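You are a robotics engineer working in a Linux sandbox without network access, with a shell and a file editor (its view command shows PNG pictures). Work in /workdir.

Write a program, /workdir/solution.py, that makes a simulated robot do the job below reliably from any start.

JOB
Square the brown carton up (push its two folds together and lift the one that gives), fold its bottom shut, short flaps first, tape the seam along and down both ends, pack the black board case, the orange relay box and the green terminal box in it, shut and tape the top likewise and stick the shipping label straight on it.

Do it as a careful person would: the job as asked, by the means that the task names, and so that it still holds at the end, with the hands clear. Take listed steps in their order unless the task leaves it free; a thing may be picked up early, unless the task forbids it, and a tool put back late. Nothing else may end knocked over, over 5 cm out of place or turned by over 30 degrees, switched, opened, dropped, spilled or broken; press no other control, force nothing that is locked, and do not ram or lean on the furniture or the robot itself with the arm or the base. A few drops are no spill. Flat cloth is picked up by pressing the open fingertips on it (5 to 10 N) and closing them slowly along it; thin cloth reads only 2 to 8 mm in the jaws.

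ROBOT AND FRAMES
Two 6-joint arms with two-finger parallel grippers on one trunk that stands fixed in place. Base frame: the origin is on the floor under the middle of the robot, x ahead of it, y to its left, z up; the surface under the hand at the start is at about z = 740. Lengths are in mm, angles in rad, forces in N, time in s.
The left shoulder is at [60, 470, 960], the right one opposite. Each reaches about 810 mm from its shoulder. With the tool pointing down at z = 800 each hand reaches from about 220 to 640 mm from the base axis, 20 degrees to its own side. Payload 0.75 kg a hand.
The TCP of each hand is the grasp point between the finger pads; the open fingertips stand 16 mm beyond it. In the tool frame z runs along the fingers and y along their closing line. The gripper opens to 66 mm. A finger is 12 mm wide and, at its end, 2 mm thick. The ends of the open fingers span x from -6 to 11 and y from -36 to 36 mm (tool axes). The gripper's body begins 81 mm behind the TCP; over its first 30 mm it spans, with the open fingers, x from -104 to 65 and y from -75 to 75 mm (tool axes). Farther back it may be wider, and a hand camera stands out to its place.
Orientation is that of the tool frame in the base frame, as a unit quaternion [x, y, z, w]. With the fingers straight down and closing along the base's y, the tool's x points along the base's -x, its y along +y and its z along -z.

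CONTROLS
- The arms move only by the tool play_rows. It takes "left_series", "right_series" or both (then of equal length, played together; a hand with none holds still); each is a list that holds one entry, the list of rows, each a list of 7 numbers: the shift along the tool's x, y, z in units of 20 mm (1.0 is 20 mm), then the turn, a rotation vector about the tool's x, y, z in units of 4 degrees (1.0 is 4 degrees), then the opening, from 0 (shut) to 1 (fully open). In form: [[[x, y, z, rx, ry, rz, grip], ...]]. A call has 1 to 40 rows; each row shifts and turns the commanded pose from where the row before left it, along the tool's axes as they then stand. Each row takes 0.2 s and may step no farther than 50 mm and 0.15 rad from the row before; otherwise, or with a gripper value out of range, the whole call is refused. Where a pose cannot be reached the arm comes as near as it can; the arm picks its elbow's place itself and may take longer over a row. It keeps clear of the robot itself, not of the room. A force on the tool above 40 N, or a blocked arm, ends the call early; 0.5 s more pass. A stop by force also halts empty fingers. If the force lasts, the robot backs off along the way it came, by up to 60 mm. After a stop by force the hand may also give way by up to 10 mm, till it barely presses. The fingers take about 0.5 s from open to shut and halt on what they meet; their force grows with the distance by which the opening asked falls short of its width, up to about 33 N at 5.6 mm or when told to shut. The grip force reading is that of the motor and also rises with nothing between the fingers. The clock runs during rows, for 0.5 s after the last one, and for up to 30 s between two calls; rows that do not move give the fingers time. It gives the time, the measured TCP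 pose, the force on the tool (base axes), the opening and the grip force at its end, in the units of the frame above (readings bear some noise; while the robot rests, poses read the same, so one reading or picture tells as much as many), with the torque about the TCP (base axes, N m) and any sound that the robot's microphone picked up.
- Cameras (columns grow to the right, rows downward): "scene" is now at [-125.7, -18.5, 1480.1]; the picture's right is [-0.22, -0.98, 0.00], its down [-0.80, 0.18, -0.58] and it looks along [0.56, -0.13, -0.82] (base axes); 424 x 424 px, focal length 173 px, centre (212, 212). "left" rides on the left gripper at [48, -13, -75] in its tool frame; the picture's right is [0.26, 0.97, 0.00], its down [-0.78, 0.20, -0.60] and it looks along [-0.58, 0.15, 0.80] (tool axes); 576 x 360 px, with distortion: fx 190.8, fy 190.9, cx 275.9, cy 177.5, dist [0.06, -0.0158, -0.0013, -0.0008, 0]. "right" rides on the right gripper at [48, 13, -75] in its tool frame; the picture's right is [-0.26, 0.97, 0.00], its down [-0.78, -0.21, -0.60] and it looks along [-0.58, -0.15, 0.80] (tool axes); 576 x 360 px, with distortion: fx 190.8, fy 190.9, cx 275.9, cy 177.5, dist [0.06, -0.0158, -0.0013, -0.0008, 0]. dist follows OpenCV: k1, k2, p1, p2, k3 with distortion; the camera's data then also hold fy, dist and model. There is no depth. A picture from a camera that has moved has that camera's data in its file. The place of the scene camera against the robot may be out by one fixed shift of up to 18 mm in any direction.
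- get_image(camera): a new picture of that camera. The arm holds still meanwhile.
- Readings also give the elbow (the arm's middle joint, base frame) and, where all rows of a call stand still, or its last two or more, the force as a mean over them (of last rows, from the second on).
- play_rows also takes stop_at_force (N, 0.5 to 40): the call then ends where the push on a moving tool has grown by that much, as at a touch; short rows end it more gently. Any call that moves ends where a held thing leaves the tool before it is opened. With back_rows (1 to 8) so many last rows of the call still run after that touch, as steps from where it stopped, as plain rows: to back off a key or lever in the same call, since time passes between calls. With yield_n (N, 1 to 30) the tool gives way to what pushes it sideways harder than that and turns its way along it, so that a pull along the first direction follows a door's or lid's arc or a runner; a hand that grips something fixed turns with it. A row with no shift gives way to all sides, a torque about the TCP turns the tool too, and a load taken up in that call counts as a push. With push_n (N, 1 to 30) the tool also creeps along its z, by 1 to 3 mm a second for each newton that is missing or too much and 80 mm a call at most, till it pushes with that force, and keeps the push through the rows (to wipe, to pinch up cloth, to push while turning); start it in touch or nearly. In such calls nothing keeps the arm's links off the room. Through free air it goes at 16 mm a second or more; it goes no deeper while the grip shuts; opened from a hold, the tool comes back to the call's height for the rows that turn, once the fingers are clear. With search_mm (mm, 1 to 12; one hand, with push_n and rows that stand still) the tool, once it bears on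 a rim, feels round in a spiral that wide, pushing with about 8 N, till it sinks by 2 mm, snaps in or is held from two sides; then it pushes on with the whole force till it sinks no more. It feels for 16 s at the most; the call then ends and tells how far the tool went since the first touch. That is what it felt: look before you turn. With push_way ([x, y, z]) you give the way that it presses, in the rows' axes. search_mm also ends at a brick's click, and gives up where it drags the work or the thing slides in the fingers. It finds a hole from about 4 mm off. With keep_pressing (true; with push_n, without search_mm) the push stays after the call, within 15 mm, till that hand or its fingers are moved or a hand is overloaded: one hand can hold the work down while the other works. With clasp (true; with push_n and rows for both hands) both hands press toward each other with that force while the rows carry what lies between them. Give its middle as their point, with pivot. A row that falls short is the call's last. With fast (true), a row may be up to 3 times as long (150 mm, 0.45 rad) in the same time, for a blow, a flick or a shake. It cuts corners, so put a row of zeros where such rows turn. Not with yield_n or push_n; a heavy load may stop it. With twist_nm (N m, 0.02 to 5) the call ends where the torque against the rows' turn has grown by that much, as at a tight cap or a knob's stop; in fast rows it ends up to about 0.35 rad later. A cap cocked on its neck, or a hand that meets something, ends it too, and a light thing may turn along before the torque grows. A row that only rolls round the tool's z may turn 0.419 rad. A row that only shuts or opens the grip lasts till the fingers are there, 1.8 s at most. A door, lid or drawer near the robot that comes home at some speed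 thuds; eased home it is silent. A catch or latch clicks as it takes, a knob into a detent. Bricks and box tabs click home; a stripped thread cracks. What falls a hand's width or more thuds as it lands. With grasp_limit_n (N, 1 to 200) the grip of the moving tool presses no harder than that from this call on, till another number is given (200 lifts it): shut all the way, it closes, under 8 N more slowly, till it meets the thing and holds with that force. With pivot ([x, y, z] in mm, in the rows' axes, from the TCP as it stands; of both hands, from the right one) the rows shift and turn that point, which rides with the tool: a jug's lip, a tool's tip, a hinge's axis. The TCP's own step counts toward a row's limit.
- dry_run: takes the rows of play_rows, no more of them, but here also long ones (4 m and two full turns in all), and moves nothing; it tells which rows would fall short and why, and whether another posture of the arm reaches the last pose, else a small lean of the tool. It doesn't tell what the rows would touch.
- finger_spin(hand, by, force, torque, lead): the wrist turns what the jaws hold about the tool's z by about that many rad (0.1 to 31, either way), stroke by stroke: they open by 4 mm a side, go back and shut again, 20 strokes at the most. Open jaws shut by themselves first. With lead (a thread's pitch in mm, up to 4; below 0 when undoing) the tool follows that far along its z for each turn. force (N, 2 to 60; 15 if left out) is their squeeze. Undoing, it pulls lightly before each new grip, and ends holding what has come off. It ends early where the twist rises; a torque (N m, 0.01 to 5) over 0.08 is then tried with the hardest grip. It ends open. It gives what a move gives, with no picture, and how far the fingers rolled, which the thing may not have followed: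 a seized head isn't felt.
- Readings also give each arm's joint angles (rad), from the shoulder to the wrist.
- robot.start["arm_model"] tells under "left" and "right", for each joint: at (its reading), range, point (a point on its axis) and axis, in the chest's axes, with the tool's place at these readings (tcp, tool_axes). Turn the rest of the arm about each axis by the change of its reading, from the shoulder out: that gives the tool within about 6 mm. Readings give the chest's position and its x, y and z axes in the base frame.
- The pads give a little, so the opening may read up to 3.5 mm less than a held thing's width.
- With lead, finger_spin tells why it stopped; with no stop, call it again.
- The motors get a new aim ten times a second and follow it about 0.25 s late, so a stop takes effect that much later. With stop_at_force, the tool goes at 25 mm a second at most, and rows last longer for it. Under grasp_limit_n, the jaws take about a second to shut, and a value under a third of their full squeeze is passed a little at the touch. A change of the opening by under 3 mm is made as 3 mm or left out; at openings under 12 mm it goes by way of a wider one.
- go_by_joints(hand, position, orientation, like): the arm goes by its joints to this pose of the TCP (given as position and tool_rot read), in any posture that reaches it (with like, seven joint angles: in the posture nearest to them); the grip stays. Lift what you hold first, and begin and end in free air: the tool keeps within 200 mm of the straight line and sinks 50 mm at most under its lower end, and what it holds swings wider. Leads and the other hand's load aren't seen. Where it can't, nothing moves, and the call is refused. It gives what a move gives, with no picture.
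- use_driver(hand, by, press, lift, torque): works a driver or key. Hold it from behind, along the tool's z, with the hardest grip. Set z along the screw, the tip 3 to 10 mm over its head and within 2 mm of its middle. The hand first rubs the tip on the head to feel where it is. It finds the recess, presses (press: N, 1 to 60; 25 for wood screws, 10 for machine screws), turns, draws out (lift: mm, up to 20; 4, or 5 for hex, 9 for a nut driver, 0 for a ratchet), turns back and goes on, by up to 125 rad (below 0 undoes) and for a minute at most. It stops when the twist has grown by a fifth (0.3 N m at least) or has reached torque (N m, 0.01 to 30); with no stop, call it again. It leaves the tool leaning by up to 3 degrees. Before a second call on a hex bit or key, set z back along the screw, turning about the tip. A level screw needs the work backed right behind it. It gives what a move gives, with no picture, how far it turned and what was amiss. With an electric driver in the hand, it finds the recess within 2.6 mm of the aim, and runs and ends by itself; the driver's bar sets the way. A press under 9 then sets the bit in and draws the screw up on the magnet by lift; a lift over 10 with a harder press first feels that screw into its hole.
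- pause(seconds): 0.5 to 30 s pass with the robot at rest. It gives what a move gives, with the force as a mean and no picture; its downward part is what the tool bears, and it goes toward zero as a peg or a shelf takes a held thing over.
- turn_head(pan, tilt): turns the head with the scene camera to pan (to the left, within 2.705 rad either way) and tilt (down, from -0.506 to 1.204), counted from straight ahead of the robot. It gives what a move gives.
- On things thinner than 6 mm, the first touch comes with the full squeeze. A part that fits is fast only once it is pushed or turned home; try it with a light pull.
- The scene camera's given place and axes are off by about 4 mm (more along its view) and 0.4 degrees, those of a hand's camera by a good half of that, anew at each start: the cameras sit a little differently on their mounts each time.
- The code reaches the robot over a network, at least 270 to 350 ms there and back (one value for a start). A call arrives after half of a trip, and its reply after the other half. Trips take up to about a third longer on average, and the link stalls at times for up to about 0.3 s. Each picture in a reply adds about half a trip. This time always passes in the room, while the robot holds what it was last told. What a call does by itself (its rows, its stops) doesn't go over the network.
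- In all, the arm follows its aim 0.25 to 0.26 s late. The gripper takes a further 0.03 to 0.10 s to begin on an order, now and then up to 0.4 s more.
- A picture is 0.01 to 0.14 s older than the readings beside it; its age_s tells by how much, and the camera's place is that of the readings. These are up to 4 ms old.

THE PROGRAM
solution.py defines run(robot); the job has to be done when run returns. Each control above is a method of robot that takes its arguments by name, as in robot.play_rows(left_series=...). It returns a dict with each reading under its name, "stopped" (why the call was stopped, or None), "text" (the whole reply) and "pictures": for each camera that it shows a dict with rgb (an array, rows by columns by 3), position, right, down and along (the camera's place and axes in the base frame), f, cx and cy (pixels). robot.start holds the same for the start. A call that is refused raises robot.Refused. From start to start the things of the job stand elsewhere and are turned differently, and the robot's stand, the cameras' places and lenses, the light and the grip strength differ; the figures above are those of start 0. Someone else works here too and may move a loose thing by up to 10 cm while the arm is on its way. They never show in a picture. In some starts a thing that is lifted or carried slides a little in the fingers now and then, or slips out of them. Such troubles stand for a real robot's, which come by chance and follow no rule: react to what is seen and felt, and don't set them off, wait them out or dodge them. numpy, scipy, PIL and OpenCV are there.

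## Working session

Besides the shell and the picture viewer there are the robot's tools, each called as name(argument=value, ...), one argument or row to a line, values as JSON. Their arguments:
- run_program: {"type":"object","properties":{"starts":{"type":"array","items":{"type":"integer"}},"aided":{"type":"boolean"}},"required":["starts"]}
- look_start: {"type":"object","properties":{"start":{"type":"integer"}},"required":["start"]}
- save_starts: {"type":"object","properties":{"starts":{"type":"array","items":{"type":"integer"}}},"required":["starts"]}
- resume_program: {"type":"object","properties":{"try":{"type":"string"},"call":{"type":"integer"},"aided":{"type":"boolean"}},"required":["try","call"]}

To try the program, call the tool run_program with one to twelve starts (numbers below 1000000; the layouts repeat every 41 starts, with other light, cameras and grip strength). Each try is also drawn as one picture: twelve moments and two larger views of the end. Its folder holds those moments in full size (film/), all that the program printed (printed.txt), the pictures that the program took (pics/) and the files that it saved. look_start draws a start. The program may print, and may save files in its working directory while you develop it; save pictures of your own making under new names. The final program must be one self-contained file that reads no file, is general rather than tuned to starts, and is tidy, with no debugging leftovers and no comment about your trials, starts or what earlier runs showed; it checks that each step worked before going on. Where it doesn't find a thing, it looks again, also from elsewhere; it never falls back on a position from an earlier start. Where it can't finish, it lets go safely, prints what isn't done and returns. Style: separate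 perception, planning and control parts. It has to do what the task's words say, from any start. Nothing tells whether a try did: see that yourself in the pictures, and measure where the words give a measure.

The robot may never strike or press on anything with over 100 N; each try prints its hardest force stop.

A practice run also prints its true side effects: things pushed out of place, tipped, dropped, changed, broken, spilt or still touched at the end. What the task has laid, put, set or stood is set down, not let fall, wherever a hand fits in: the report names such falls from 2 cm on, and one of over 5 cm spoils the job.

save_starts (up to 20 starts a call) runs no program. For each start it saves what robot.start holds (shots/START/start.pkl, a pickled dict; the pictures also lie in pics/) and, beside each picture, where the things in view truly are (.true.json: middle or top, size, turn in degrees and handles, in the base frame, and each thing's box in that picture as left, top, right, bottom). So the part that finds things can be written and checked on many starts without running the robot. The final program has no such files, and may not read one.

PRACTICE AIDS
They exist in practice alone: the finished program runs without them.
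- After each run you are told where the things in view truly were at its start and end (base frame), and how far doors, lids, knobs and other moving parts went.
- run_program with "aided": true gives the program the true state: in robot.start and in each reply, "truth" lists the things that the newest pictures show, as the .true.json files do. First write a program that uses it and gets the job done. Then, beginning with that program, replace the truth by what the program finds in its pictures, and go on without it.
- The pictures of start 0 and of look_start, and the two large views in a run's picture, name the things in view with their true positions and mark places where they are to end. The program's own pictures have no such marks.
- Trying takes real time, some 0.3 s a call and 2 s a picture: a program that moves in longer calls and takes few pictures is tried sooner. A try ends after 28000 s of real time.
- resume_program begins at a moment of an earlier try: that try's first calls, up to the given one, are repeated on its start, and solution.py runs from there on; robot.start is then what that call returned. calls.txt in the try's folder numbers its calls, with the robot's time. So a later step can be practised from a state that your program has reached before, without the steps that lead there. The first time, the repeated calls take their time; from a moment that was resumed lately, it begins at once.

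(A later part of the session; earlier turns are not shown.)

```bash
cd /workdir; cat src/dev.py src/replay.py exp/sq.py exp/gun.py exp/e23.py
```

```text
import json, pickle, os, time, glob
np.set_printoptions(precision=1,suppress=True,linewidth=200)
LOG=open('log.txt','w'); RECF=open('recs.pkl','wb')
def log(*a): print(*a,file=LOG,flush=True)
I_=lambda v:'('+' '.join('%.0f'%x for x in v)+')'
_Rig=Rig
class Rig(_Rig):
    quiet=False
    def __init__(s,robot):
        s.T={}; s.said={}; s.last=robot.start; s.seen=set(); s.note(robot.start); s.tag=''; _Rig.__init__(s,robot)
    @property
    def n(s): return s.robot.n
    def note(s,r):
        for t in r.get('truth') or []: s.T[t['name']]=t
        s.seen={t['name'] for t in r.get('truth') or []}
    def state(s):
        o=''
        for n in sorted(s.seen):
            t=s.T[n]
            if 'now' in t and n not in('brown carton back wall','brown carton right wall') and abs(t['now']-s.said.get(n,0))>(.7 if 'wall' in n else 1.5): s.said[n]=t['now']; o+=' '+''.join(w[0] for w in n.split()[2:-1]).upper()+('w=%.1f' if 'wall' in n else '=%.0f')%t['now']
        for n in ('brown carton','blue tape gun'):
            if n in s.seen:
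                t=s.T[n]; d=' |%s %s y%d t%s'%(n.split()[-1],I_(t['centre']),t['yaw'],t.get('tilt'))
                v=np.r_[t['centre'],t['yaw'],t.get('tilt',0)]
                if np.abs(v-s.said.get(n,0)).max()>1.5 and not (n=='blue tape gun' and 20<s.right.gap<24): o+=d; s.said[n]=v
        return o
    def call(s,name,**kw):
        r=_Rig.call(s,name,**kw); s.note(r)
        if name=='get_image':
            c=kw['camera']; rec=dict(n=s.n,cam=c,tag=s.tag,pic=r['pictures'][c],truth=r.get('truth'),last={k:v for k,v in s.last.items() if k not in ('pictures','truth','text')})
            if c!='scene': a=s.arms[c]; rec['cal']=(a.zero,a.mount.p,a.mount.R)
            rec['q']={h:a.q for h,a in s.arms.items()}
            pickle.dump(rec,RECF); RECF.flush(); s.tag=''
            if not s.quiet: log('#%d pic'%s.n,c,rec['tag'])
            return r
        s.last=r
        extra=[l for l in r['text'].split('\n') if not l.startswith(('time_s','left_','right_','chest','head','left joints','right joints','stops so far','stopped in'))]
        o='#%d'%s.n
        for h,a in s.arms.items():
            if h+'_series' in kw or kw.get('hand')==h:
                m=a.pose; o+=' %s%s e%s%.0f F%s'%(h[0].upper(),I_(m.p),I_(m.p-a.target.p),m.gap(a.target)[1],I_(a.force))+(' g%.1f'%a.gap if 0.3<a.gap<65 else '')
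        if not s.quiet or extra or r['stopped']: log(o,s.state(),*[e[:200] for e in extra],(r['stopped'] or '')[:70])
        return r
    strict=True
    def play(s,*a,**k):
        ok=_Rig.play(s,*a,**k)
        if not ok and s.strict and 'stop_at_force' not in k and s.n>s.robot.call: raise Trouble('stopped')
        return ok
    def pic(s,*cams,tag=''):
        for c in cams: s.tag=tag; v=s.look(c)
        return v
    def travel(s,h,pose,blocks=(),skin=None,margin=25,rest=0):
        a=s.arms[h]; q=pose if isinstance(pose,np.ndarray) else posture(h,pose); o=s.arms['left' if h=='right' else 'right']
        if joint_room(q)<0: raise Trouble('unreachable %s %s %s'%(h,pose.p,q))
        return s.swing(**{h:find_route(h,a.goal,q,hand_points(a.opening) if skin is None else skin,[BENCH_BLOCK,PLATE_BLOCK,*arm_blocks(o.hand,o.goal),*blocks],margin)},rest=rest)
def look_pose(h,eye,target,down): return Pose(eye,axes(np.asarray(target,float)-eye,y=down))@CAMERA[h].inv()
def tip(p,z,x=None,y=None,at=(2,0,16)):
    R=axes(z,x=x,y=y); return Pose(p-R@vec(*at),R)
def carton_true(b):
    """frame inside the front wall (x to right fold, y to top flaps, z inward) and opening angle"""
    T=b.T; c=vec(*T['brown carton']['centre']); A=[];Bv=[]
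    for n,v in (('front bottom flap',-X),('front top flap',X),('back bottom flap',X),('back top flap',-X),('left wall',-Y),('back wall',-Y)):
        n='brown carton '+n
        if n in b.seen: A.append(v); Bv.append(T[n]['axis'])
    R=Rotation.align_vectors(Bv,A)[0].as_matrix()
    return Pose(c+1.6*R[:,2],R),T['brown carton left wall']['now']
def box_true(b):
    F,th=carton_true(b); return Pose(F@vec(75*np.cos(np.radians(th)),0,75*np.sin(np.radians(th))),F.R),th
def gun_true(b,guess):
    from scipy.optimize import least_squares
    t=b.T['blue tape gun']; c=vec(*t['centre']); h=vec(*t['handles'][0])-c
    def f(w):
        R=from_rotvec(w)@guess
        return np.r_[R@vec(-93.7,-16.4,0)-h,(np.degrees(np.arccos(np.clip(R[2,2],-1,1)))-t['tilt'])*1.5,w*.3]
    return Pose(c,from_rotvec(least_squares(f,np.zeros(3)).x)@guess)
PARK=vec(-.1,-.55,1.5,0,1.5,0)
HIGH=[block((200,-1500,600),(1100,600,820)),block((620,-500,700),(900,100,1010))]
def calibrate(b,cache=True):
    key='/workdir/cal/%s.pkl'%'_'.join('%.0f'%x for x in b.robot.start['left_position']+b.robot.start['right_position'])
    if cache and os.path.exists(key):
        p=pickle.load(open(key,'rb'))
        for h,o in (('left',3),('right',15)): b.arms[h].calibrate(p[o:o+6],small_pose(p[o+6:o+12]))
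        return p
    b.quiet=True
    b.swing(left=[PARK],right=[PARK]); flat=find_flat_carton(b.look('scene')); views=[]
    for h in HANDS:
        for q in calibration_postures(h,b.arms[h].goal,Pose((*flat[:2],743.2),rot(Z,flat[2])),HIGH+[PLATE_BLOCK]):
            b.travel(h,q,HIGH,margin=45,rest=1); views.append(b.look(h))
        b.travel(h,PARK,HIGH,margin=45)
    t=time.time(); p,doubt,agree,parts=calibrate_arms(views,flat)
    log('flat',flat,p[:3],b.T.get('brown carton'),agree,time.time()-t)
    for h,o in (('left',3),('right',15)): log(h,np.degrees(p[o:o+6]).round(2).tolist(),p[o+6:o+12].round(2).tolist(),'sd',np.degrees(doubt[o:o+6]).round(2).tolist(),doubt[o+6:o+9]); b.arms[h].calibrate(*parts[h])
    try: pickle.dump(p,open(key,'wb'))
    except OSError as e: log(e)
    b.quiet=False
    return p
def felt(a):
    """force the arm exerts, from the joints' give"""
    J=np.array([joint_torques(a.hand,a.goal,[(5,a.target@(12*Z),e)]) for e in np.eye(3)]).T
    A=GIVE[:,None]*J; w=1/np.array([.1,.2,.2,.3,.3,1])
    return a.push+np.linalg.lstsq(A*w[:,None],(a.goal-a.q)*w,rcond=None)[0]
def carton_blocks(F,th=90): return Carton(F@Pose((75*np.cos(np.radians(th)),0,75*np.sin(np.radians(th))),rot(X,90)),th).blocks()
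def true_carton(b,d,flipped=False,show=True):
    B,th=box_true(b); g=lambda e,ss:[b.T.get('brown carton %s %s flap'%(s,e),{}).get('now',0) for s in ss]
    K=B.shifted(d)@Pose(R=rot(X,90))
    if flipped: ss=('back','right','front','left'); c=Carton(K@Pose(R=rot(X,180)),180-th,g('top',ss),g('bottom',ss))
    else: ss=('front','right','back','left'); c=Carton(K,th,g('bottom',ss),g('top',ss))
    if show: log('carton',c.pose.p,np.degrees(rotvec(c.pose.R)),'%.1f'%c.angle,c.upper,c.lower)
    return c
def level(c,z):
    return c.at(Pose((*c.pose.p[:2],z),axes(Z,x=c.pose.R[:,0])))
def peek(b,h,points,eye,blocks,tag=''):
    a=b.arms[h]; o=b.arms['left' if h=='right' else 'right']
    q=viewpoint(h,a.goal,np.atleast_2d(points),eye,[BENCH_BLOCK,PLATE_BLOCK,*arm_blocks(o.hand,o.goal),*blocks],a.opening)
    if q is None: return log('no viewpoint')
    try: b.travel(h,q,blocks,rest=1)
    except Trouble as e: return log(e)
    return b.pic(h,tag=tag)
def dry(b): return globals().get('DRY') and b.robot.n>=b.robot.call
import pickle, glob, os, json
class Replay:
    """dev only: records replies; replays the first calls of an earlier try"""
    def __init__(s,robot,run=None,call=0):
        s.robot=robot; s.n=0; s.call=call; s.old=[]; s.out=open('calls.pkl','wb') if robot is not None else open(os.devnull,'wb')
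        s.Refused=robot.Refused if robot is not None else RuntimeError
        if run:
            f=open(glob.glob('/workdir/runs/%s*/calls.pkl'%run)[0],'rb')
            try:
                while len(s.old)<=call: s.old.append(pickle.load(f))
            except EOFError: pass
            s.start=s.old[0][2]
        else: s.start=robot.start
        pickle.dump(('start',{},s.start),s.out); s.out.flush(); s.warned=False
    def __getattr__(s,name):
        def f(**kw):
            if s.n<s.call:
                if s.n+1>=len(s.old): raise SystemExit('end of record')
                n0,k0,r=s.old[s.n+1]
                if n0!=name: raise SystemExit('replay: call %d is %s, was %s'%(s.n+1,name,n0))
                if not s.warned and name=='play_rows':
                    for k in kw:
                        if k.endswith('series') and (k not in k0 or np.shape(kw[k])!=np.shape(k0[k]) or np.abs(np.array(kw[k])-k0[k]).max()>.02): print('replay differs from call',s.n+1); s.warned=True; break
                kw=k0
            elif s.robot is None: raise SystemExit('end of record')
            else: r=getattr(s.robot,name)(**kw)
            s.n+=1; pickle.dump((name,kw,r),s.out); s.out.flush()
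            return r
        return f
def square(b,C,shift=40,pics=False,top=143,hold=0):
    """C: frame on the table under the front wall's middle"""
    v=C.R[:,1]; S=C.R[:,0]
    def L(s,z,til=25): return tip(C@vec(s,0,z),rot(v,-til)@-Z,x=-v)
    def fork(s,z,t=30,g=66):
        R=axes(rot(v,t)@-Z,x=-v); side=1 if R[2,1]<0 else -1
        return Pose(C@vec(s,0,z)-R@vec(2,side*g/2,16),R)
    def P(*c):
        if pics: b.pic(*c)
    b.travel('left',L(-125,70),HIGH[1:]); b.travel('right',fork(280,80),HIGH[1:])
    b.move(left=(L(-122,14),0),right=(fork(272,20),66),pace=12)
    b.move(left=L(-120,3),right=fork(270,9),pace=4); b.settle('left','right')
    b.move(left=L(-112,3),right=fork(260,9),pace=4)
    b.move(left=18*S,right=-18*S)
    def at(th,f,down=0):
        a=np.radians(th); sh=np.interp(th,[15,75],[0,shift]); k=vec(110+150*np.cos(a),3.2+150*np.sin(a)); d=C.R@unit(vec(k[0]+110,0,k[1]))
        back=np.interp(th,[85,110,145],[0,90,160])
        return (L(-112+sh-back-np.interp(th,[30,85],[0,3]),np.interp(th,[20,60,90,120],[3,5,5,30]),np.interp(th,[40,80],[25,38])),f*S*np.interp(th,[75,90],[1,0])),(fork(k[0]+sh,k[1]),-f*d-down*Z)
    for grp in (((8,18,0),),((15,16,0),),((25,12,0),),((35,8,0),(45,6,0),(60,5,0)),((75,5,0),(85,5,3),(95,4,5),(105,4,3),(115,4,2)),[(t,4,1) for t in np.linspace(120,top,4)]):
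        w=[at(*g) for g in grp]; b.move(left=[x[0] for x in w],right=[x[1] for x in w],pace=10)
    for k in range(hold): b.call('pause',seconds=5)
    P('scene')
    b.move(right=[at(t,f)[1] for t,f in zip(np.linspace(top-8,top-56,5),(3,2,1,0,0))],pace=8)
    b.move(left=L(-220,90,38),right=fork(150+shift,190),pace=15)
    P('scene')
def clasp(G,t,gap=0,push=0,op=40):
    """G: x along the clasp, y closing axis, z the side the hands lean to; origin between the contacts"""
    o={}
    for h in HANDS:
        n=-SENSE[h]*G.R[:,0]; R=axes(n*np.cos(np.radians(t))-G.R[:,2]*np.sin(np.radians(t)),x=-G.R[:,2])
        lead=vec(2-6*np.tanh(t/8),0,16)
        o[h]=(Pose(G.p-n*(113.2+gap)-R@lead,R),op,push*n)
    return o
def ways(l): return {h:[x[h] for x in l] for h in HANDS}
def standup(b,B,spot):
    G=B@Pose((0,0,35))
    c=clasp(G,25,35)
    b.move(**{h:(c[h][0].shifted(30*Z),40) for h in HANDS}); b.move(**c); b.settle(*HANDS)
    b.move(**clasp(G,25),pace=6); b.move(**clasp(G,25,0,6))
    end=Pose((*spot[:2],740+124),rot(Z,spot[2])@rot(X,-90))
    def at(u,t,up):
        P=B.toward(end,u); a=np.radians(90*u); P.p[2]=740+up+124*np.sin(a)+78.2*np.cos(a); return clasp(P@Pose((0,0,35)),t,0,6)
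    b.move(**at(0,25,12),pace=6)
    for us in ((.1,.2,.3,.4,.5),(.6,.7,.8,.9,1)): b.move(**ways([at(u,25-45*u,12) for u in us]),pace=12); b.pic('scene')
    b.move(**at(1,-20,0),pace=4)
    G=end@Pose((0,0,35)); b.move(**clasp(G,-20)); b.move(**clasp(G,-20,30),pace=8)
    return end
def truebox(b,d):
    B,th=box_true(b); log('box',B.p+d,np.degrees(rotvec(B.R@rot(Z,90))),th); return B.shifted(d)
def standup2(b,B,spot,th,let=True):
    """B box frame lying; right hand pinches the back bottom flap"""
    a=np.radians(-52); z=vec(np.sin(a),np.cos(a),0); grip=Pose(vec(25+75*np.cos(np.radians(th)),-124+17,75*np.sin(np.radians(th))+1.6)-16*z,axes(z,x=-Y))
    P=B@grip
    end=Pose((*spot[:2],740+124),rot(Z,spot[2])@rot(X,-90))
    def at(u,up):
        Q=B.toward(end,u); a=np.radians(90*u); Q.p[2]=740+up+124*np.sin(a)+78.2*np.cos(a)
        sag=(48*np.cos(a)+75*np.sin(a))/75*(6 if spot[0]==375 else 1)*min(1,up/12)
        return Q@grip.turned(rot(X,-sag),vec(0,-48,76.6))
    pre=P.shifted(-20*B.R[:,1]).backed(20)
    room,path=follow('right',[pre,P]+[at(u,20) for u in np.linspace(0,1,5)]); log(room,path[0])
    b.move(left=b.left.target.shifted(vec(0,80,60)),right=30)
    b.travel('right',path[0],carton_blocks(B@Pose((0,0,-75)),th)+HIGH,margin=30); b.settle('right'); b.pic('right')
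    b.move(right=P,pace=8); b.settle('right'); b.move(right=0,rest=3)
    b.move(right=at(0,20),pace=6)
    for us in ((.1,.2,.3,.4,.5),(.6,.7,.8,.9,1)): b.move(right=[at(u,20) for u in us],pace=12); b.pic('scene')
    b.move(right=[at(1,12),at(1,0)],pace=4)
    if not let: return end
    b.move(right=30,rest=2); b.move(right=b.right.target.shifted(50*Z),pace=10)
    return end
def touch(c,side,fold,r,s,R,M=1.):
    """shut fingertips on the outside of a flap"""
    F=c.flap(side,fold); n=F.R[:,2]; k=R.T@n
    corner=vec(2+6*np.tanh(4*k[0]),2*np.tanh(4*k[1]),16)
    m=M*(0.52 if side%2==0 else 0.35)*np.clip(fold/12,0,1)
    return Pose(F@vec(s,r,-1.6)-R@corner,R),n*m/r*1000
def pinch(c,side,s,lean,depth=17):
    F=c.flap(side,c.upper[side]); z=F.R@vec(-np.sin(np.radians(lean)),-np.cos(np.radians(lean)),0)
    return Pose(F@vec(s,76-depth,0)-16*z,axes(z,x=-Z))
def short_flap(b,c,h,side,s,down=5):
    o='left' if h=='right' else 'right'; n=c.wall(side).R[:,2]; c=Carton(c.pose,90,c.upper)
    R=lambda t:axes(n*np.sin(np.radians(t))-Z*np.cos(np.radians(t)),x=-n)
    P=lambda f,r,t,M=1:touch(c,side,f,r,s,R(t),M)
    b.move(**{h:0}); b.travel(h,P(-22,62,45)[0],c.blocks()+HIGH); b.settle(h)
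    for grp in (((0,62,45),(12,62,45),(30,62,45)),((45,60,45),(60,56,44)),((75,52,43),(90,48,42)),((100,46,42),(112,45,42)),((95,48,42,.2),(80,52,42,0),(55,62,42,0))):
        w=[P(*g) for g in grp]; b.move(**{h:w,o:[-f*vec(1,1,0)-down*Z for _,f in w]},pace=8)
    b.move(**{h:b.arms[h].target.backed(60)})
def long_flaps(b,c,sides,steps):
    def P(h,f,r,t,M=1):
        side=sides[h]; n=c.wall(side).R[:,2]; u=c.pose.R[:,0]; u=u*np.sign(u@(c.pose.p-SHOULDER[h]))
        z=n*np.tan(np.radians(t))+u*np.tan(np.radians(35))-Z
        return touch(c,side,f,r,0,axes(z,y=np.cross(z,-u)),M)
    for h in HANDS: b.move(**{h:0}); b.travel(h,P(h,-20,62,30)[0],c.blocks()+HIGH); b.settle(h)
    for grp in steps: b.move(**{h:[P(h,*g) for g in grp] for h in HANDS},pace=8)
def shut_flaps(b,c,d,z=864,flipped=False):
    tc=lambda:level(true_carton(b,d,flipped),z)
    c=Carton(c.pose,90,c.upper)
    def R(side,t): n=c.wall(side).R[:,2]; return axes(n*np.sin(np.radians(t))-Z*np.cos(np.radians(t)),x=-n)
    H=lambda w:[-f*vec(1,1,0)-4*Z for _,f in w]
    def L(f,r,M=.8):
        P,F=touch(c,LEFT,f,r,76.6,R(LEFT,48),M); return P,F
    b.move(left=50); b.travel('left',L(-22,62)[0],c.blocks()+HIGH); b.settle('left')
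    for grp in (((0,62,1),(12,62,1),(30,62,1)),((45,60),(60,58)),((80,52,.7),(97,48,.6))):
        w=[L(*g) for g in grp]; b.move(left=w,right=H(w),pace=8)
    b.move(left=0,right=np.zeros(3),rest=2); b.pic('left')
    b.move(right=30,rest=1); b.move(right=b.right.target.backed(50)); tc()
    P=lambda f,r,M=.8:touch(c,RIGHT,f,r,np.interp(f,[20,70],[-15,10]),R(RIGHT,45),M)
    b.move(right=0); b.travel('right',P(-22,62)[0],c.blocks()+HIGH); b.settle('right')
    for grp in (((0,62,1),(12,62,1),(30,62,1)),((45,60),(60,58)),((80,52,.7),(97,50,.6))):
        w=[P(*g) for g in grp]; b.move(right=w,left=[f-3*Z for f in H(w)],pace=8)
    b.pic('scene')
    G=c.flap(BACK,0).inv()@b.left.target
    roll=lambda f:(c.flap(BACK,f)@G,-7*Z)
    b.move(left=[roll(f) for f in (10,20,30,38)],turn=3)
    b.move(right=(b.right.target.backed(90),np.zeros(3)),pace=12)
    c=Carton(tc().pose,90,(0,90,38,90)); u=-c.pose.R[:,0]; n=c.wall(FRONT).R[:,2]
    def Fr(f,r,t,M=.8):
        z=n*np.tan(np.radians(t))+u*np.tan(np.radians(40))-Z
        return touch(c,FRONT,f,r,-35,axes(z,y=np.cross(z,-u)),M)
    b.travel('right',Fr(-20,62,25)[0],c.blocks()+HIGH); b.settle('right')
    for grp in (((0,62,25,1),(12,62,25,1),(30,62,25,1)),((45,60,22),(60,58,18)),((75,55,12),(90,52,8))):
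        w=[Fr(*g) for g in grp]; b.move(right=w,left=[f-3*Z for f in H(w)],pace=8)
    b.move(right=-15*Z,left=(roll(28)[0],np.zeros(3))); b.pic('scene')
    b.move(left=30,rest=1); b.move(left=b.left.target.backed(80),pace=12)
    c=Carton(tc().pose,90,(90,90,20,90))
    def Bk(f,M=.8):
        r=np.interp(f,[20,45,70,90],[60,55,48,42.6]); F=c.flap(BACK,f); Rr=R(LEFT,45)
        P=Pose(F@vec(-55,r,-1.6)-34*c.pose.R[:,1]-Rr@vec(8,0,16),Rr)
        return P,F.R[:,2]*M*.52/r*1000*np.clip((f-15)/25,0,1)
    b.move(left=66); b.travel('left',Bk(5)[0].shifted(40*Z),c.blocks()+HIGH,margin=15); b.move(left=Bk(5),pace=10); b.settle('left')
    for grp in ((20,35,50),(65,80,90)):
        w=[Bk(f) for f in grp]; b.move(left=w,right=[-f*vec(1,1,0)*.5-15*Z for _,f in w],pace=8)
    b.move(left=-22*Z,right=-5*Z); b.move(right=(b.right.target.backed(90),np.zeros(3)),pace=12)
    b.pic('scene','right'); return tc()
ROLLER=vec(141,-50,3); GRIP=Pose((-55,-17,-9),axes(-Z,x=X)); GW=5.5*Z
def gun_at(p,u,P):
    a=np.radians(P); x=-(np.cos(a)*u+np.sin(a)*Z); y=-(np.sin(a)*u-np.cos(a)*Z); R=np.column_stack([x,y,np.cross(x,y)])
    return Pose(p-R@ROLLER,R)
HELD=GRIP.turned(rot(X,5.5),GRIP.p)
def inhand(b,d,H=GRIP,c=None):
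    if dry(b): return H
    t=b.T['blue tape gun']; G0=b.right.pose@HELD.inv(); h=G0.R.T@(vec(*t['handles'][0])-t['centre']); h0=vec(-93.7,-16.4,0)
    w=np.cross(unit(h0),unit(h)); G=Pose(t['centre']+d,G0.R@from_rotvec(w)); h=G.inv()@b.right.pose
    log('   grip',h.p,np.degrees(w)[1:],*(('roller',(c.pose.inv()@(G@ROLLER))-48*Z) if c else ()))
    return h
def tilted(G,a,up=0):
    return (G.turned(rot(G.R@X,a),G@vec(141,-62,-29))@GRIP).shifted(up*Z)
def take_gun(b,G,d,blocks):
    P=G@GRIP; P=P.turned(rot(G.R@X,6),P.p)
    q=solve_arm('right',P.backed(70),vec(0,0,0,-3,-.7,0)); log(np.degrees(q),np.degrees(solve_arm('right',P,q)))
    b.move(right=44); b.travel('right',q,blocks); log(np.degrees(b.right.q)); b.settle('right'); b.pic('right')
    b.move(right=P.backed(8),pace=10); b.settle('right'); b.move(right=P,pace=5); b.move(right=0,rest=3); inhand(b,d)
    b.move(right=[(tilted(G,a),3*Z) for a in (15,30,45,60)],turn=4); inhand(b,d); log(np.degrees(b.right.goal))
    P=tilted(G,60,20); b.move(right=(P.turned(rot(Z,-10),P.p),GW),pace=10); inhand(b,d); b.pic('right')
def gun_blocks(G): return [(G@p,h) for p,h in (block((-157,-29,-16),(-30,-5,16)),block((-40,-48,-29),(90,66,29)),block((90,-63,-29),(154,20,29)))]
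def put_gun(b,G,d):
    P=tilted(G,60,20); b.move(right=[gun_at(vec(540,-600,840),rot(Z,140)@X,25)@HELD,P.turned(rot(Z,-10),P.p),P]); b.settle('right'); inhand(b,d)
    b.move(right=(tilted(G,60),3*Z),pace=5); b.move(right=[tilted(G,a) for a in (45,30,15)]+[(tilted(G,5.5),0*Z)],turn=4); inhand(b,d)
    b.move(right=44,rest=2); b.move(right=b.right.target.backed(70),pace=12)
def tape_ways(c,H):
    u=-c.pose.R[:,0]; T=c.pose@(49.6*Z)
    W=lambda s,z,P,N=0,D=0,a=0:(gun_at(T+s*u+z*Z,u,P)@H,GW+rot(np.cross(Z,u),a)@(D*u-N*Z))
    def arc(end,a,P,N,off):
        s,k=np.sin(np.radians(a)),np.cos(np.radians(a)); return W(end*113.2+(13-off)*s,13*k,P,N,1.5,a)
    w={}
    w['near']=[W(-200,-20,85),W(-150,-64,88)]
    w['touch']=[W(-128,-64,88),W(-114,-64,88,5,0,-90)]
    w['up']=[W(-114,-50,88,5,1.5,-90),arc(-1,-90,88,5,12)]
    w['corner']=[arc(-1,a,P,N,12) for a,P,N in ((-60,92,4.5),(-30,98,4),(0,102,4))]
    w['half']=[W(-95,13,105,6,1.5),W(-75,13,105,9,1.5),W(-10,13,105,9,1.5)]
    w['rest']=[W(50,13,100,9,1.5),W(85,13,75,6,1.5),W(108,13,56,4,1)]
    w['over']=[arc(1,a,P,N,8) for a,P,N in ((25,50,4),(55,44,4))]+[arc(1,90,40,4,12)]
    w['down']=[W(114,-62,40,4,1.5,90)]
    w['cut']=[W(135,-66,45),W(190,-70,70),W(240,-50,88)]
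    return w
def steady(c,x=-90,y=60,tilt=50,side=40,roll=0):
    lean=c.pose.R@rot(Z,-side)@-X; z=-(np.sin(np.radians(tilt))*lean+np.cos(np.radians(tilt))*Z)
    R=axes(z,x=-Z)@rot(Z,roll); k=R.T@-Z
    return Pose(c.pose@vec(x,y,49.6)-R@vec(2+6*np.tanh(4*k[0]),2*np.tanh(4*k[1]),16),R)
exec(open('/workdir/exp/sq.py').read())
exec(open('/workdir/exp/gun.py').read())
def run(robot):
    b=Rig(robot); p=calibrate(b); b.swing(left=[PARK],right=[PARK])
    d=np.r_[p[:2]-b.T['brown carton']['centre'][:2],0]; s17=p[0]>400
    square(b,Pose((*p[:2],740),rot(Z,p[2])),pics=True,top=143 if s17 else 135,hold=0 if s17 else 3)
    B=truebox(b,d); standup2(b,B,(385,-118,-81),85,False)
    c=level(true_carton(b,d),864); c=c.at(c.pose.shifted(c.pose.R[:,0]*9))
    c=shut_flaps(b,c,d)
    t=b.T['blue tape gun']; G=Pose(t['centre'],rot(Z,t['yaw'])).shifted(d)
    blocks=c.blocks()+HIGH
    for eye,at in (((100,-50,150),(135,-40,10)),((60,50,120),(135,-40,10))):
        try: b.move(right=66); b.travel('right',look_pose('right',G@vec(*eye),G@vec(*at),-X if eye[0]<150 else -Z),blocks,rest=1); b.pic('right',tag='head')
        except Trouble as e: log(e)
    take_gun(b,G,d,blocks)
    u=-c.pose.R[:,0]; T=c.pose@(49.6*Z)
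    W=lambda s,z,P,H=HELD:gun_at(T+s*u+z*Z,u,P)@H
    way=[gun_at(vec(540,-600,840),rot(Z,140)@X,25)@HELD,W(-200,-20,90),W(-150,-55,100)]
    log(follow('right',[b.right.target]+way,b.right.goal)[0])
    b.move(right=way); b.settle('right'); b.pic('scene'); H=inhand(b,d,GRIP,c); b.pic('left')
    v=c.pose.R[:,1]
    for y,P,off,f in ((-48,85,6,4),(0,85,20,6),(48,85,34,8)):
        V=lambda s,z:W(s,z,P,H).shifted(y*v)
        b.move(right=(V(-150,-80),GW)); b.settle('right'); inhand(b,d,H,c)
        b.move(right=V(-129,-80),pace=5); b.move(right=(V(-129+off,-80),GW+f*u),pace=4,rest=2); inhand(b,d,H,c); log(b.last['right_finger_force'],b.last['right_ft_torque'])
        for z in (-60,-40,-20): b.move(right=V(-129+off,z),pace=6); inhand(b,d,H,c)
        b.move(right=(V(-150,-20),GW),pace=6); inhand(b,d,H,c)
        for s in (-190,-240): b.move(right=V(s,-20),pace=10); inhand(b,d,H,c); b.pic('scene')
    put_gun(b,G,d)
    peek(b,'right',c.pose@np.array([(113,0,50),(113,0,-50)]),c.pose@vec(240,0,60),c.blocks()+HIGH)
```

```bash
cd /workdir; cat src/vision.py src/see.py src/plan.py
```

```text
# ---------------------------------------------------------------- perception: cameras and outlines
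class View:
    """A picture and the camera that took it."""

    def __init__(self, picture, arm=None):
        self.rgb = cv2.GaussianBlur(np.asarray(picture["rgb"], np.float32), (0, 0), 0.7)
        self.focal = vec(picture["f"], picture.get("fy", picture["f"]))
        self.centre = vec(picture["cx"], picture["cy"])
        self.dist = np.array(picture.get("dist", np.zeros(5)), float)
        self.given = Pose(picture["position"], axes(picture["along"], x=np.array(picture["right"], float)))
        self.hand, self.pose = None, self.given
        if arm is not None:
            self.hand, self.q_read = arm.hand, arm.q_read
            self.on_tool = tool_pose(arm.hand, arm.q_read).inv() @ self.given
            self.pose = self.calibrated(arm.zero, arm.mount)
        self.value = self.rgb.mean(2)
        self.warmth = self.rgb[..., 0] - self.rgb[..., 2]

    def calibrated(self, zero, mount):
        return tool_pose(self.hand, self.q_read + zero) @ self.on_tool @ mount

    def project(self, points, pose=None):
        pose = pose or self.pose
        c = (points - pose.p) @ pose.R
        depth = np.maximum(c[..., 2], 1e-3)
        x, y = c[..., 0] / depth, c[..., 1] / depth
        k1, k2, p1, p2, k3 = self.dist
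        r2 = np.minimum(x * x + y * y, 4.2)
        gain = 1 + r2 * (k1 + r2 * (k2 + r2 * k3))
        bent = np.stack([x * gain + 2 * p1 * x * y + p2 * (r2 + 2 * x * x),
                         y * gain + p1 * (r2 + 2 * y * y) + 2 * p2 * x * y], -1)
        return np.clip(self.centre + self.focal * bent, -1e4, 1e4)

    def sample(self, image, uv):
        """The image at these pixels; nan outside the picture."""
        return ndimage.map_coordinates(image, [uv[..., 1], uv[..., 0]], order=1, cval=np.nan)

    def from_above(self, height, scale=2.0):
        """The picture as a map of the bench, right for what lies at that height; and each cell's place."""
        x, y = np.meshgrid(np.arange(150, 850, scale), np.arange(-850, 450, scale), indexing="ij")
        places = np.stack([x, y, np.full_like(x, height)], -1)
        uv = self.project(places).astype(np.float32)
        return cv2.remap(self.rgb, uv[..., 0], uv[..., 1], cv2.INTER_LINEAR), places


def rays_hit(blocks, eye, points, limit=np.inf):
    """Whether the rays from the eye through the points meet a block (pose, half size); limit 1 is at the point."""
    hit = np.zeros(len(points), bool)
    for pose, half in blocks:
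        origin, way = pose.inv() @ eye, (points - eye) @ pose.R
        way[np.abs(way) < 1e-9] = 1e-9
        a, b = (-half - origin) / way, (half - origin) / way
        enter, leave = np.minimum(a, b).max(1), np.maximum(a, b).min(1)
        hit |= (enter < leave) & (enter < limit) & (leave > 0)
    return hit


class Outline:
    """Points on the outline of a group of blocks as an eye sees it, each tied to its block."""

    def __init__(self, blocks, eye, spacing=6.0):
        found = []
        for index, (pose, half) in enumerate(blocks):
            origin = pose.inv() @ eye
            for a, side_b, side_c in itertools.product(range(3), (-1, 1), (-1, 1)):
                b, c = (a + 1) % 3, (a + 2) % 3
                sees_b, sees_c = side_b * origin[b] > half[b], side_c * origin[c] > half[c]
                if half[a] < spacing or sees_b == sees_c:
                    continue
                count = int(2 * half[a] / spacing)
                local = np.zeros((count, 3))
                local[:, a] = half[a] * ((2 * np.arange(count) + 1) / count - 1)
                local[:, b], local[:, c] = side_b * half[b], side_c * half[c]
                out = np.cross(np.eye(3)[a], local - origin)
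                out *= (np.sign(side_b * out[:, b] + side_c * out[:, c]) / np.linalg.norm(out, axis=1))[:, None]
                breadth = 2 * half[c if sees_b else b] * np.abs(out[:, c if sees_b else b])
                found.append(np.column_stack([np.full(count, index), local, pose @ local, out @ pose.R.T,
                                              np.tile(pose.R[:, a], (count, 1)), breadth, np.full(count, half[c if sees_b else b])]))
        found = np.vstack(found)
        points, out = found[:, 4:7], found[:, 7:10]
        distance = np.linalg.norm(points - eye, axis=1)[:, None]
        found = found[~rays_hit(blocks, eye, points + 0.3 * out) & ~rays_hit(blocks, eye, points + 0.02 * distance * out)]
        self.index, self.local, self.points = found[:, 0].astype(int), found[:, 1:4], found[:, 4:7]
        self.out, self.along = found[:, 7:10], found[:, 10:13]
        self.rim = np.where(found[:, 14] < 4, found[:, 13], 0)      # how broad a board's cut edge shows beside it

    def moved(self, blocks):
        R, p = np.array([pose.R for pose, _ in blocks]), np.array([pose.p for pose, _ in blocks])
        return np.einsum("nij,nj->ni", R[self.index], self.local) + p[self.index]


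def find_edges(view, pose, outline, reach):
    """Near each outline point, the place where brown card ends: pixels, normals, and which were found."""
    uv = view.project(outline.points, pose)
    tangent = view.project(outline.points + 0.5 * outline.along, pose) - uv
    normal = tangent[:, ::-1] * vec(-1, 1) / (np.linalg.norm(tangent, axis=1)[:, None] + 1e-9)
    normal *= np.sign(((view.project(outline.points + 0.5 * outline.out, pose) - uv) * normal).sum(1))[:, None]
    steps = np.arange(-reach - 3, reach + 3.01, 0.5)
    line = uv[:, None] + normal[:, None] * steps[None, :, None]
    warmth, value = view.sample(view.warmth, line), view.sample(view.value, line)
    fall = np.nan_to_num(warmth[:, :-4] - warmth[:, 4:], nan=-1)
    fall[:, :4] = fall[:, -4:] = -1
    n, i = np.arange(len(uv)), np.clip(fall.argmax(1), 1, fall.shape[1] - 4)
    before, peak, after = fall[n, i - 1], fall[n, i], fall[n, i + 1]
    offset = steps[i + 2] + 0.25 * (before - after) / np.minimum(before - 2 * peak + after, -1e-6)
    inner, outer = np.maximum(i - 3, 0), i + 7
    found = ((peak > 12) & (before > 0) & (after > 0) & (warmth[n, inner] > 15) & (warmth[n, outer] < 8)
             & (value[n, outer] > 60) & ((outline.points - pose.p) @ pose.R[:, 2] > 20))
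    return uv + normal * offset[:, None], normal, found


def fit_outline(views, model, guess, spread, cameras=None, reaches=(12, 8, 5, 3), start=None):
    """Fit model(parameters) -> blocks to the card's outline in the views.

    spread is how far each parameter may be off the guess. Gives the parameters, their uncertainty and, for each
    view, how many outline points agree."""
    cameras = cameras or (lambda _: [view.pose for view in views])
    x = np.zeros(len(guess)) if start is None else (start - guess) / spread
    for reach in reaches:
        blocks, matches = model(guess + x * spread), []
        for view, pose in zip(views, cameras(guess + x * spread)):
            outline = Outline(blocks, pose.p)
            uv, normal, found = find_edges(view, pose, outline, reach)
            blur = view.focal[0] * outline.rim / np.linalg.norm(outline.points - pose.p, axis=1)
            matches.append((outline, uv, normal, found / (1 + 2 * blur)))

        def misses(x):
            blocks = model(guess + x * spread)
            return [((view.project(outline.moved(blocks), pose) - uv) * normal).sum(1) * weight
                    for view, pose, (outline, uv, normal, weight) in zip(views, cameras(guess + x * spread), matches)]

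        scale = reach / 6
        for _ in range(4):
            miss = np.concatenate(misses(x))
            slopes = np.column_stack([np.concatenate(misses(x + 1e-3 * e)) - miss for e in np.eye(len(x))]) / 1e-3
            trust = 1 / (1 + (miss / scale) ** 2) / (1 + scale) ** 2
            information = slopes.T @ (trust[:, None] * slopes) + np.eye(len(x))
            x = x - np.linalg.solve(information, slopes.T @ (trust * miss) + x)
    agree = [int(((np.abs(miss) < weight) & (weight > 0)).sum()) for miss, (*_, weight) in zip(misses(x), matches)]
    return guess + x * spread, spread * np.sqrt(np.diag(np.linalg.inv(information))), agree
# ---------------------------------------------------------------- perception: the things on the bench
ZERO_SPREAD = np.radians(vec(2, 2, 2, 4, 3, 3))
MOUNT_SPREAD = vec(2.3, 2.3, 4, 0.25, 0.25, 0.25)


def small_pose(x):
    return Pose(x[:3], from_rotvec(np.radians(x[3:])))


def card_score(rgb):
    """+1 for the colour of card, 0 for what is too dark to tell, -1 for other colours."""
    r, g, b = np.moveaxis(rgb + 1, -1, 0)
    card = (b / r > 0.36) & (b / r < 0.8) & (g / r > 0.68) & (g / r < 0.95)
    return np.where(rgb.max(-1) < 55, 0, np.where(card, 1, -1)).astype(np.float32)


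def find_flat_carton(view):
    """x, y and turn of the flat carton, roughly; None if it isn't seen."""
    scale = 4.0
    rgb, places = view.from_above(BENCH + 10, scale)
    score, best = card_score(rgb), (0.0, None)
    centre = vec(score.shape[1], score.shape[0]) / 2
    for yaw in np.arange(-180, 0, 2.0):
        to_map = cv2.getRotationMatrix2D(tuple(centre), 90 + yaw, 1.0)
        turned = cv2.warpAffine(score, to_map, (score.shape[1], score.shape[1]), flags=cv2.WARP_INVERSE_MAP | cv2.INTER_LINEAR)
        mean = cv2.blur(turned, (int(370 / scale) | 1, int(246 / scale) | 1), borderType=cv2.BORDER_CONSTANT)
        _, top, _, spot = cv2.minMaxLoc(mean)
        if top > best[0]:
            column, row = to_map @ vec(*spot, 1)
            middle = places[0, 0] + scale * vec(row, column, 0)
            best = (top, np.r_[(middle - 75 * rot(Z, yaw) @ X)[:2], yaw])
    return best[1] if best[0] > 0.6 else None


def calibrate_arms(views, flat, known=None):
    """Joint zeros and camera mounts of both arms, and the flat carton's place, from hand pictures of it."""
    guess = np.r_[flat, np.zeros(24)]
    spread = np.r_[15, 15, 3, ZERO_SPREAD, MOUNT_SPREAD, ZERO_SPREAD, MOUNT_SPREAD]
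    part = lambda p, hand: (p[3:9], small_pose(p[9:15])) if hand == "left" else (p[15:21], small_pose(p[21:27]))
    cameras = lambda p: [view.calibrated(*part(p, view.hand)) for view in views]
    p, doubt, agree = fit_outline(views, lambda p: lying(*p[:3]).blocks(), guess, spread, cameras,
                                  (36, 28, 20, 14, 10, 6, 4, 3), known)
    return p, doubt, agree, {hand: part(p, hand) for hand in HANDS}
# ---------------------------------------------------------------- planning: room for the arms
def block(low, high):
    low, high = np.array(low, float), np.array(high, float)
    return Pose((low + high) / 2), (high - low) / 2


def _grid(*ranges):
    return np.array(list(itertools.product(*(np.linspace(*r) for r in ranges))))


BENCH_BLOCK = block((200, -1500, 600), (1100, 600, BENCH))
PLATE_BLOCK = block((-200, -640, 770), (180, 640, 835))
FINGER_POINTS = np.vstack([_grid((-back, fore, 2), (0, thick, 2), (z, z, 1)) for z, back, fore, thick in
                           ((16, 4, 8, 2), (-4, 11, 15, 8), (-24, 18, 22, 14), (-45, 25, 30, 20), (-68, 25, 28, 24))])
PALM_POINTS = np.vstack([_grid((-20, 20, 2), (-75, 75, 7), (-81, -105, 2)), _grid((45, 68, 2), (-28, 28, 3), (-72, -95, 2)),
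                         _grid((-104, -40, 3), (-25, 25, 2), (-90, -150, 3)), _grid((-32, 32, 2), (-32, 32, 2), (-130, -220, 4))])
CAMERA = {hand: Pose((48, 13 * s, -75), axes(vec(-0.58, -0.15 * s, 0.8), x=vec(-0.26 * s, 0.97, 0)))
          for hand, s in SENSE.items()}


def hand_points(opening, fingers=True):
    """Points on the hand's skin, in the tool frame."""
    finger = FINGER_POINTS + opening / 2 * Y
    return np.vstack([PALM_POINTS, finger, finger * vec(1, -1, 1)]) if fingers else PALM_POINTS


def arm_points(hand, q, skin):
    """Points on the hand, given in the tool frame, and along the forearm; and the girth of each."""
    elbow, wrist, tool = arm_chain(hand, q)
    forearm = elbow + np.linspace(0, 1, 7)[:, None] * (wrist - elbow)
    return np.vstack([tool @ skin, forearm]), np.r_[np.zeros(len(skin)), np.full(7, 38.0)]


def distances(points, blocks):
    """How far each point is from the nearest block; below zero inside one."""
    R, p, half = (np.array(part) for part in zip(*((pose.R, pose.p, half) for pose, half in blocks)))
    beyond = np.abs((points[None] - p[:, None]) @ R) - half[:, None]
    return (np.linalg.norm(np.maximum(beyond, 0), axis=2) + np.minimum(beyond.max(2), 0)).min(0)


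def arm_blocks(hand, q):
    """Blocks that hold a whole arm."""
    elbow, wrist, tool = arm_chain(hand, q)
    blocks = [(tool @ pose, half) for pose, half in (block((-25, -58, -81), (30, 58, 16)), block((-20, -75, -105), (68, 75, -72)),
                                                     block((-104, -32, -225), (32, 32, -90)))]
    for a, b in ((SHOULDER[hand], elbow), (elbow, wrist)):
        blocks.append((Pose((a + b) / 2, axes(b - a, x=vec(0.6, 0.7, 0.1))), vec(38, 38, np.linalg.norm(b - a) / 2 + 20)))
    return blocks


def clearance(hand, q, skin, blocks):
    points, girth = arm_points(hand, q, skin)
    return (distances(points, blocks) - girth).min()


def find_route(hand, start, end, skin, blocks, margin=25.0):
    """Joint angles to go through from start to end, clear of the blocks; nearer only close to either end."""
    near = [min(margin, clearance(hand, q, skin, blocks) - 3) for q in (start, end)]
    ends = [tool_pose(hand, q).p for q in (start, end)]

    def clear(a, b):
        count = int(np.abs((b - a) * JOINT_PACE).max() * 1.5) + 2
        for t in np.random.default_rng(0).permutation(np.linspace(0, 1, count)):
            q = a + t * (b - a)
            place = tool_pose(hand, q).p
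            need = min(margin, *(least + 0.1 * np.linalg.norm(place - p) for least, p in zip(near, ends)))
            if clearance(hand, q, skin, blocks) < need:
                return False
        return True

    if clear(start, end):
        return [end]
    random = np.random.default_rng(1)

    def nearby(q):
        for _ in range(30):
            pose = tool_pose(hand, q + random.normal(size=6) * random.uniform(0, 0.3)).backed(random.uniform(0, 100))
            via = solve_arm(hand, pose.shifted(random.uniform(0, 200) * Z), q)
            if joint_room(via) > 0.1:
                return via
        return q

    cost = lambda way: sum(np.linalg.norm((b - a) * JOINT_PACE) for a, b in zip([start] + way, way))
    ways = [[nearby(start + random.uniform() * (end - start)), end] for _ in range(80)]
    ways += [[nearby(start), nearby(end), end] for _ in range(300)]
    for way in sorted(ways, key=cost):
        if all(clear(a, b) for a, b in zip([start] + way, way)):
            return way
    raise Trouble("no clear way for the %s arm" % hand)


def usable(q, room=0.1):
    return joint_room(q) > room and q[4] > room + 0.05


def posture(hand, pose):
    """The joint angles for a pose with the wrist bent the usual way, or None."""
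    q = solve_arm(hand, pose)
    if q is not None and q[4] < 0:
        q[3:] = wrap(q[3] + np.pi, 2 * np.pi), -q[4], wrap(q[5] + np.pi, 2 * np.pi)
    return q


def finger_blocks(tool, opening=OPEN):
    return [(tool @ Pose((2, side * (opening / 2 + 12), -36)), vec(22, 12, 52)) for side in (-1, 1)]


def in_sight(hand, tool, points, opening=OPEN):
    """Which points a hand's camera sees past its own fingers."""
    camera = tool @ CAMERA[hand]
    c = camera.inv() @ points
    framed = (np.abs(c[:, 0]) < 1.2 * c[:, 2]) & (np.abs(c[:, 1]) < 0.8 * c[:, 2])
    return framed & ~rays_hit(finger_blocks(tool, opening), camera.p, points, 1)


def calibration_postures(hand, start, blank, obstacles, count=8):
    """Postures from which the flat carton tells most about the joints' zeros and the camera's mount."""
    rim = blank @ np.array([(s, v, 5) for s in np.linspace(-110, 260, 7) for v in (-124, 124)]
                           + [(s, v, 5) for s in (-110, 260) for v in (-80, -27, 27, 80)])
    across = np.array([blank.R[:, 1]] * 14 + [blank.R[:, 0]] * 8)
    random, options = np.random.default_rng(2), []
    for _ in range(6000):
        eye = blank @ vec(75, 0, 0) + random.uniform((-220, -300, 170), (150, 420, 380))
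        sight = blank @ vec(75, 0, 0) + random.normal(size=3) * vec(50, 50, 0) - eye
        tool = Pose(eye, axes(sight, x=random.normal(size=3))) @ CAMERA[hand].inv()
        q = posture(hand, tool)
        if not usable(q, 0.25) or abs(q[3]) > 2 or abs(q[5]) > 2.5:
            continue
        seen = in_sight(hand, tool, rim)
        if seen.sum() < 13 or clearance(hand, q, hand_points(OPEN), obstacles) < 50:
            continue

        def bearings(x):
            c = (tool_pose(hand, q + x[:6] * ZERO_SPREAD) @ CAMERA[hand] @ small_pose(x[6:] * MOUNT_SPREAD)).inv() @ (
                rim[seen] + np.array([0 * across[seen], across[seen]]))
            return 190 * c[..., :2] / c[..., 2:]

        at, beside = bearings(np.zeros(12))
        normal = (beside - at) / np.linalg.norm(beside - at, axis=1)[:, None]
        slopes = np.column_stack([((bearings(1e-3 * e)[0] - at) * normal).sum(1) for e in np.eye(12)]) / 1e-3
        options.append((q, slopes.T @ slopes))
        if len(options) == 150:
            break
    if len(options) < count:
        raise Trouble("the %s hand cannot look at the carton" % hand)
    information, chosen = np.eye(12), []
    for _ in range(count):
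        q, gain = options.pop(int(np.argmax([np.linalg.slogdet(information + gain)[1] for _, gain in options])))
        information = information + gain
        chosen.append(q)
    tour = [start]
    while chosen:
        tour.append(chosen.pop(int(np.argmin([np.abs((q - tour[-1]) * JOINT_PACE).max() for q in chosen]))))
    return tour[1:]


def follow(hand, poses, first=None):
    """Joint angles along a list of poses, for each way of holding the wrist, and the room (rad) that each leaves."""
    fine = [poses[0]] + [a.toward(b, share) for a, b in zip(poses, poses[1:])
                         for count in [int(max(a.gap(b)[0] / 40, a.gap(b)[1] / 8)) + 1]
                         for share in np.arange(1, count + 1) / count]
    options = []
    for near in [first] if first is not None else (vec(0, 0, 0, 0, 1, 0), vec(0, 0, 0, np.pi, -1, np.pi)):
        path = [solve_arm(hand, fine[0], near)]
        if path[0] is not None and first is None:
            if path[0][4] * near[4] < 0:
                path[0][3:] = path[0][3] + np.pi, -path[0][4], path[0][5] + np.pi
            path[0][[3, 5]] = wrap(path[0][[3, 5]], 2 * np.pi)
        for pose in fine[1:]:
            if path[-1] is not None:
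                path.append(solve_arm(hand, pose, path[-1]))
        room = min(map(joint_room, path))
        if room > 0:
            room = min(room, min(abs(q[4]) for q in path) - 0.1)
        options.append((room, path))
    return max(options, key=lambda option: option[0])


def viewpoint(hand, start, points, eye, blocks, opening=OPEN, skin=None):
    """A posture, clear of the blocks, whose camera shows the points from near that eye; None if there is none."""
    random, best = np.random.default_rng(3), (np.inf, None)
    skin = hand_points(opening) if skin is None else skin
    for spread in np.linspace(0, 110, 1500):
        offset = random.normal(size=3) * spread
        sight = unit(points.mean(0) - eye - offset) + random.normal(size=3) * 0.25
        tool = Pose(eye + offset, axes(sight, x=random.normal(size=3))) @ CAMERA[hand].inv()
        q = posture(hand, tool)
        if not usable(q, 0.15):
            continue
        cost = np.linalg.norm(offset) + 2 * np.abs((q - start) * JOINT_PACE).max()
        if cost < best[0]:
            cost += 400 * (1 - in_sight(hand, tool, points, opening).mean())
            if cost < best[0] and clearance(hand, q, skin, blocks) > 30:
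                best = (cost, q)
    return best[1]
```

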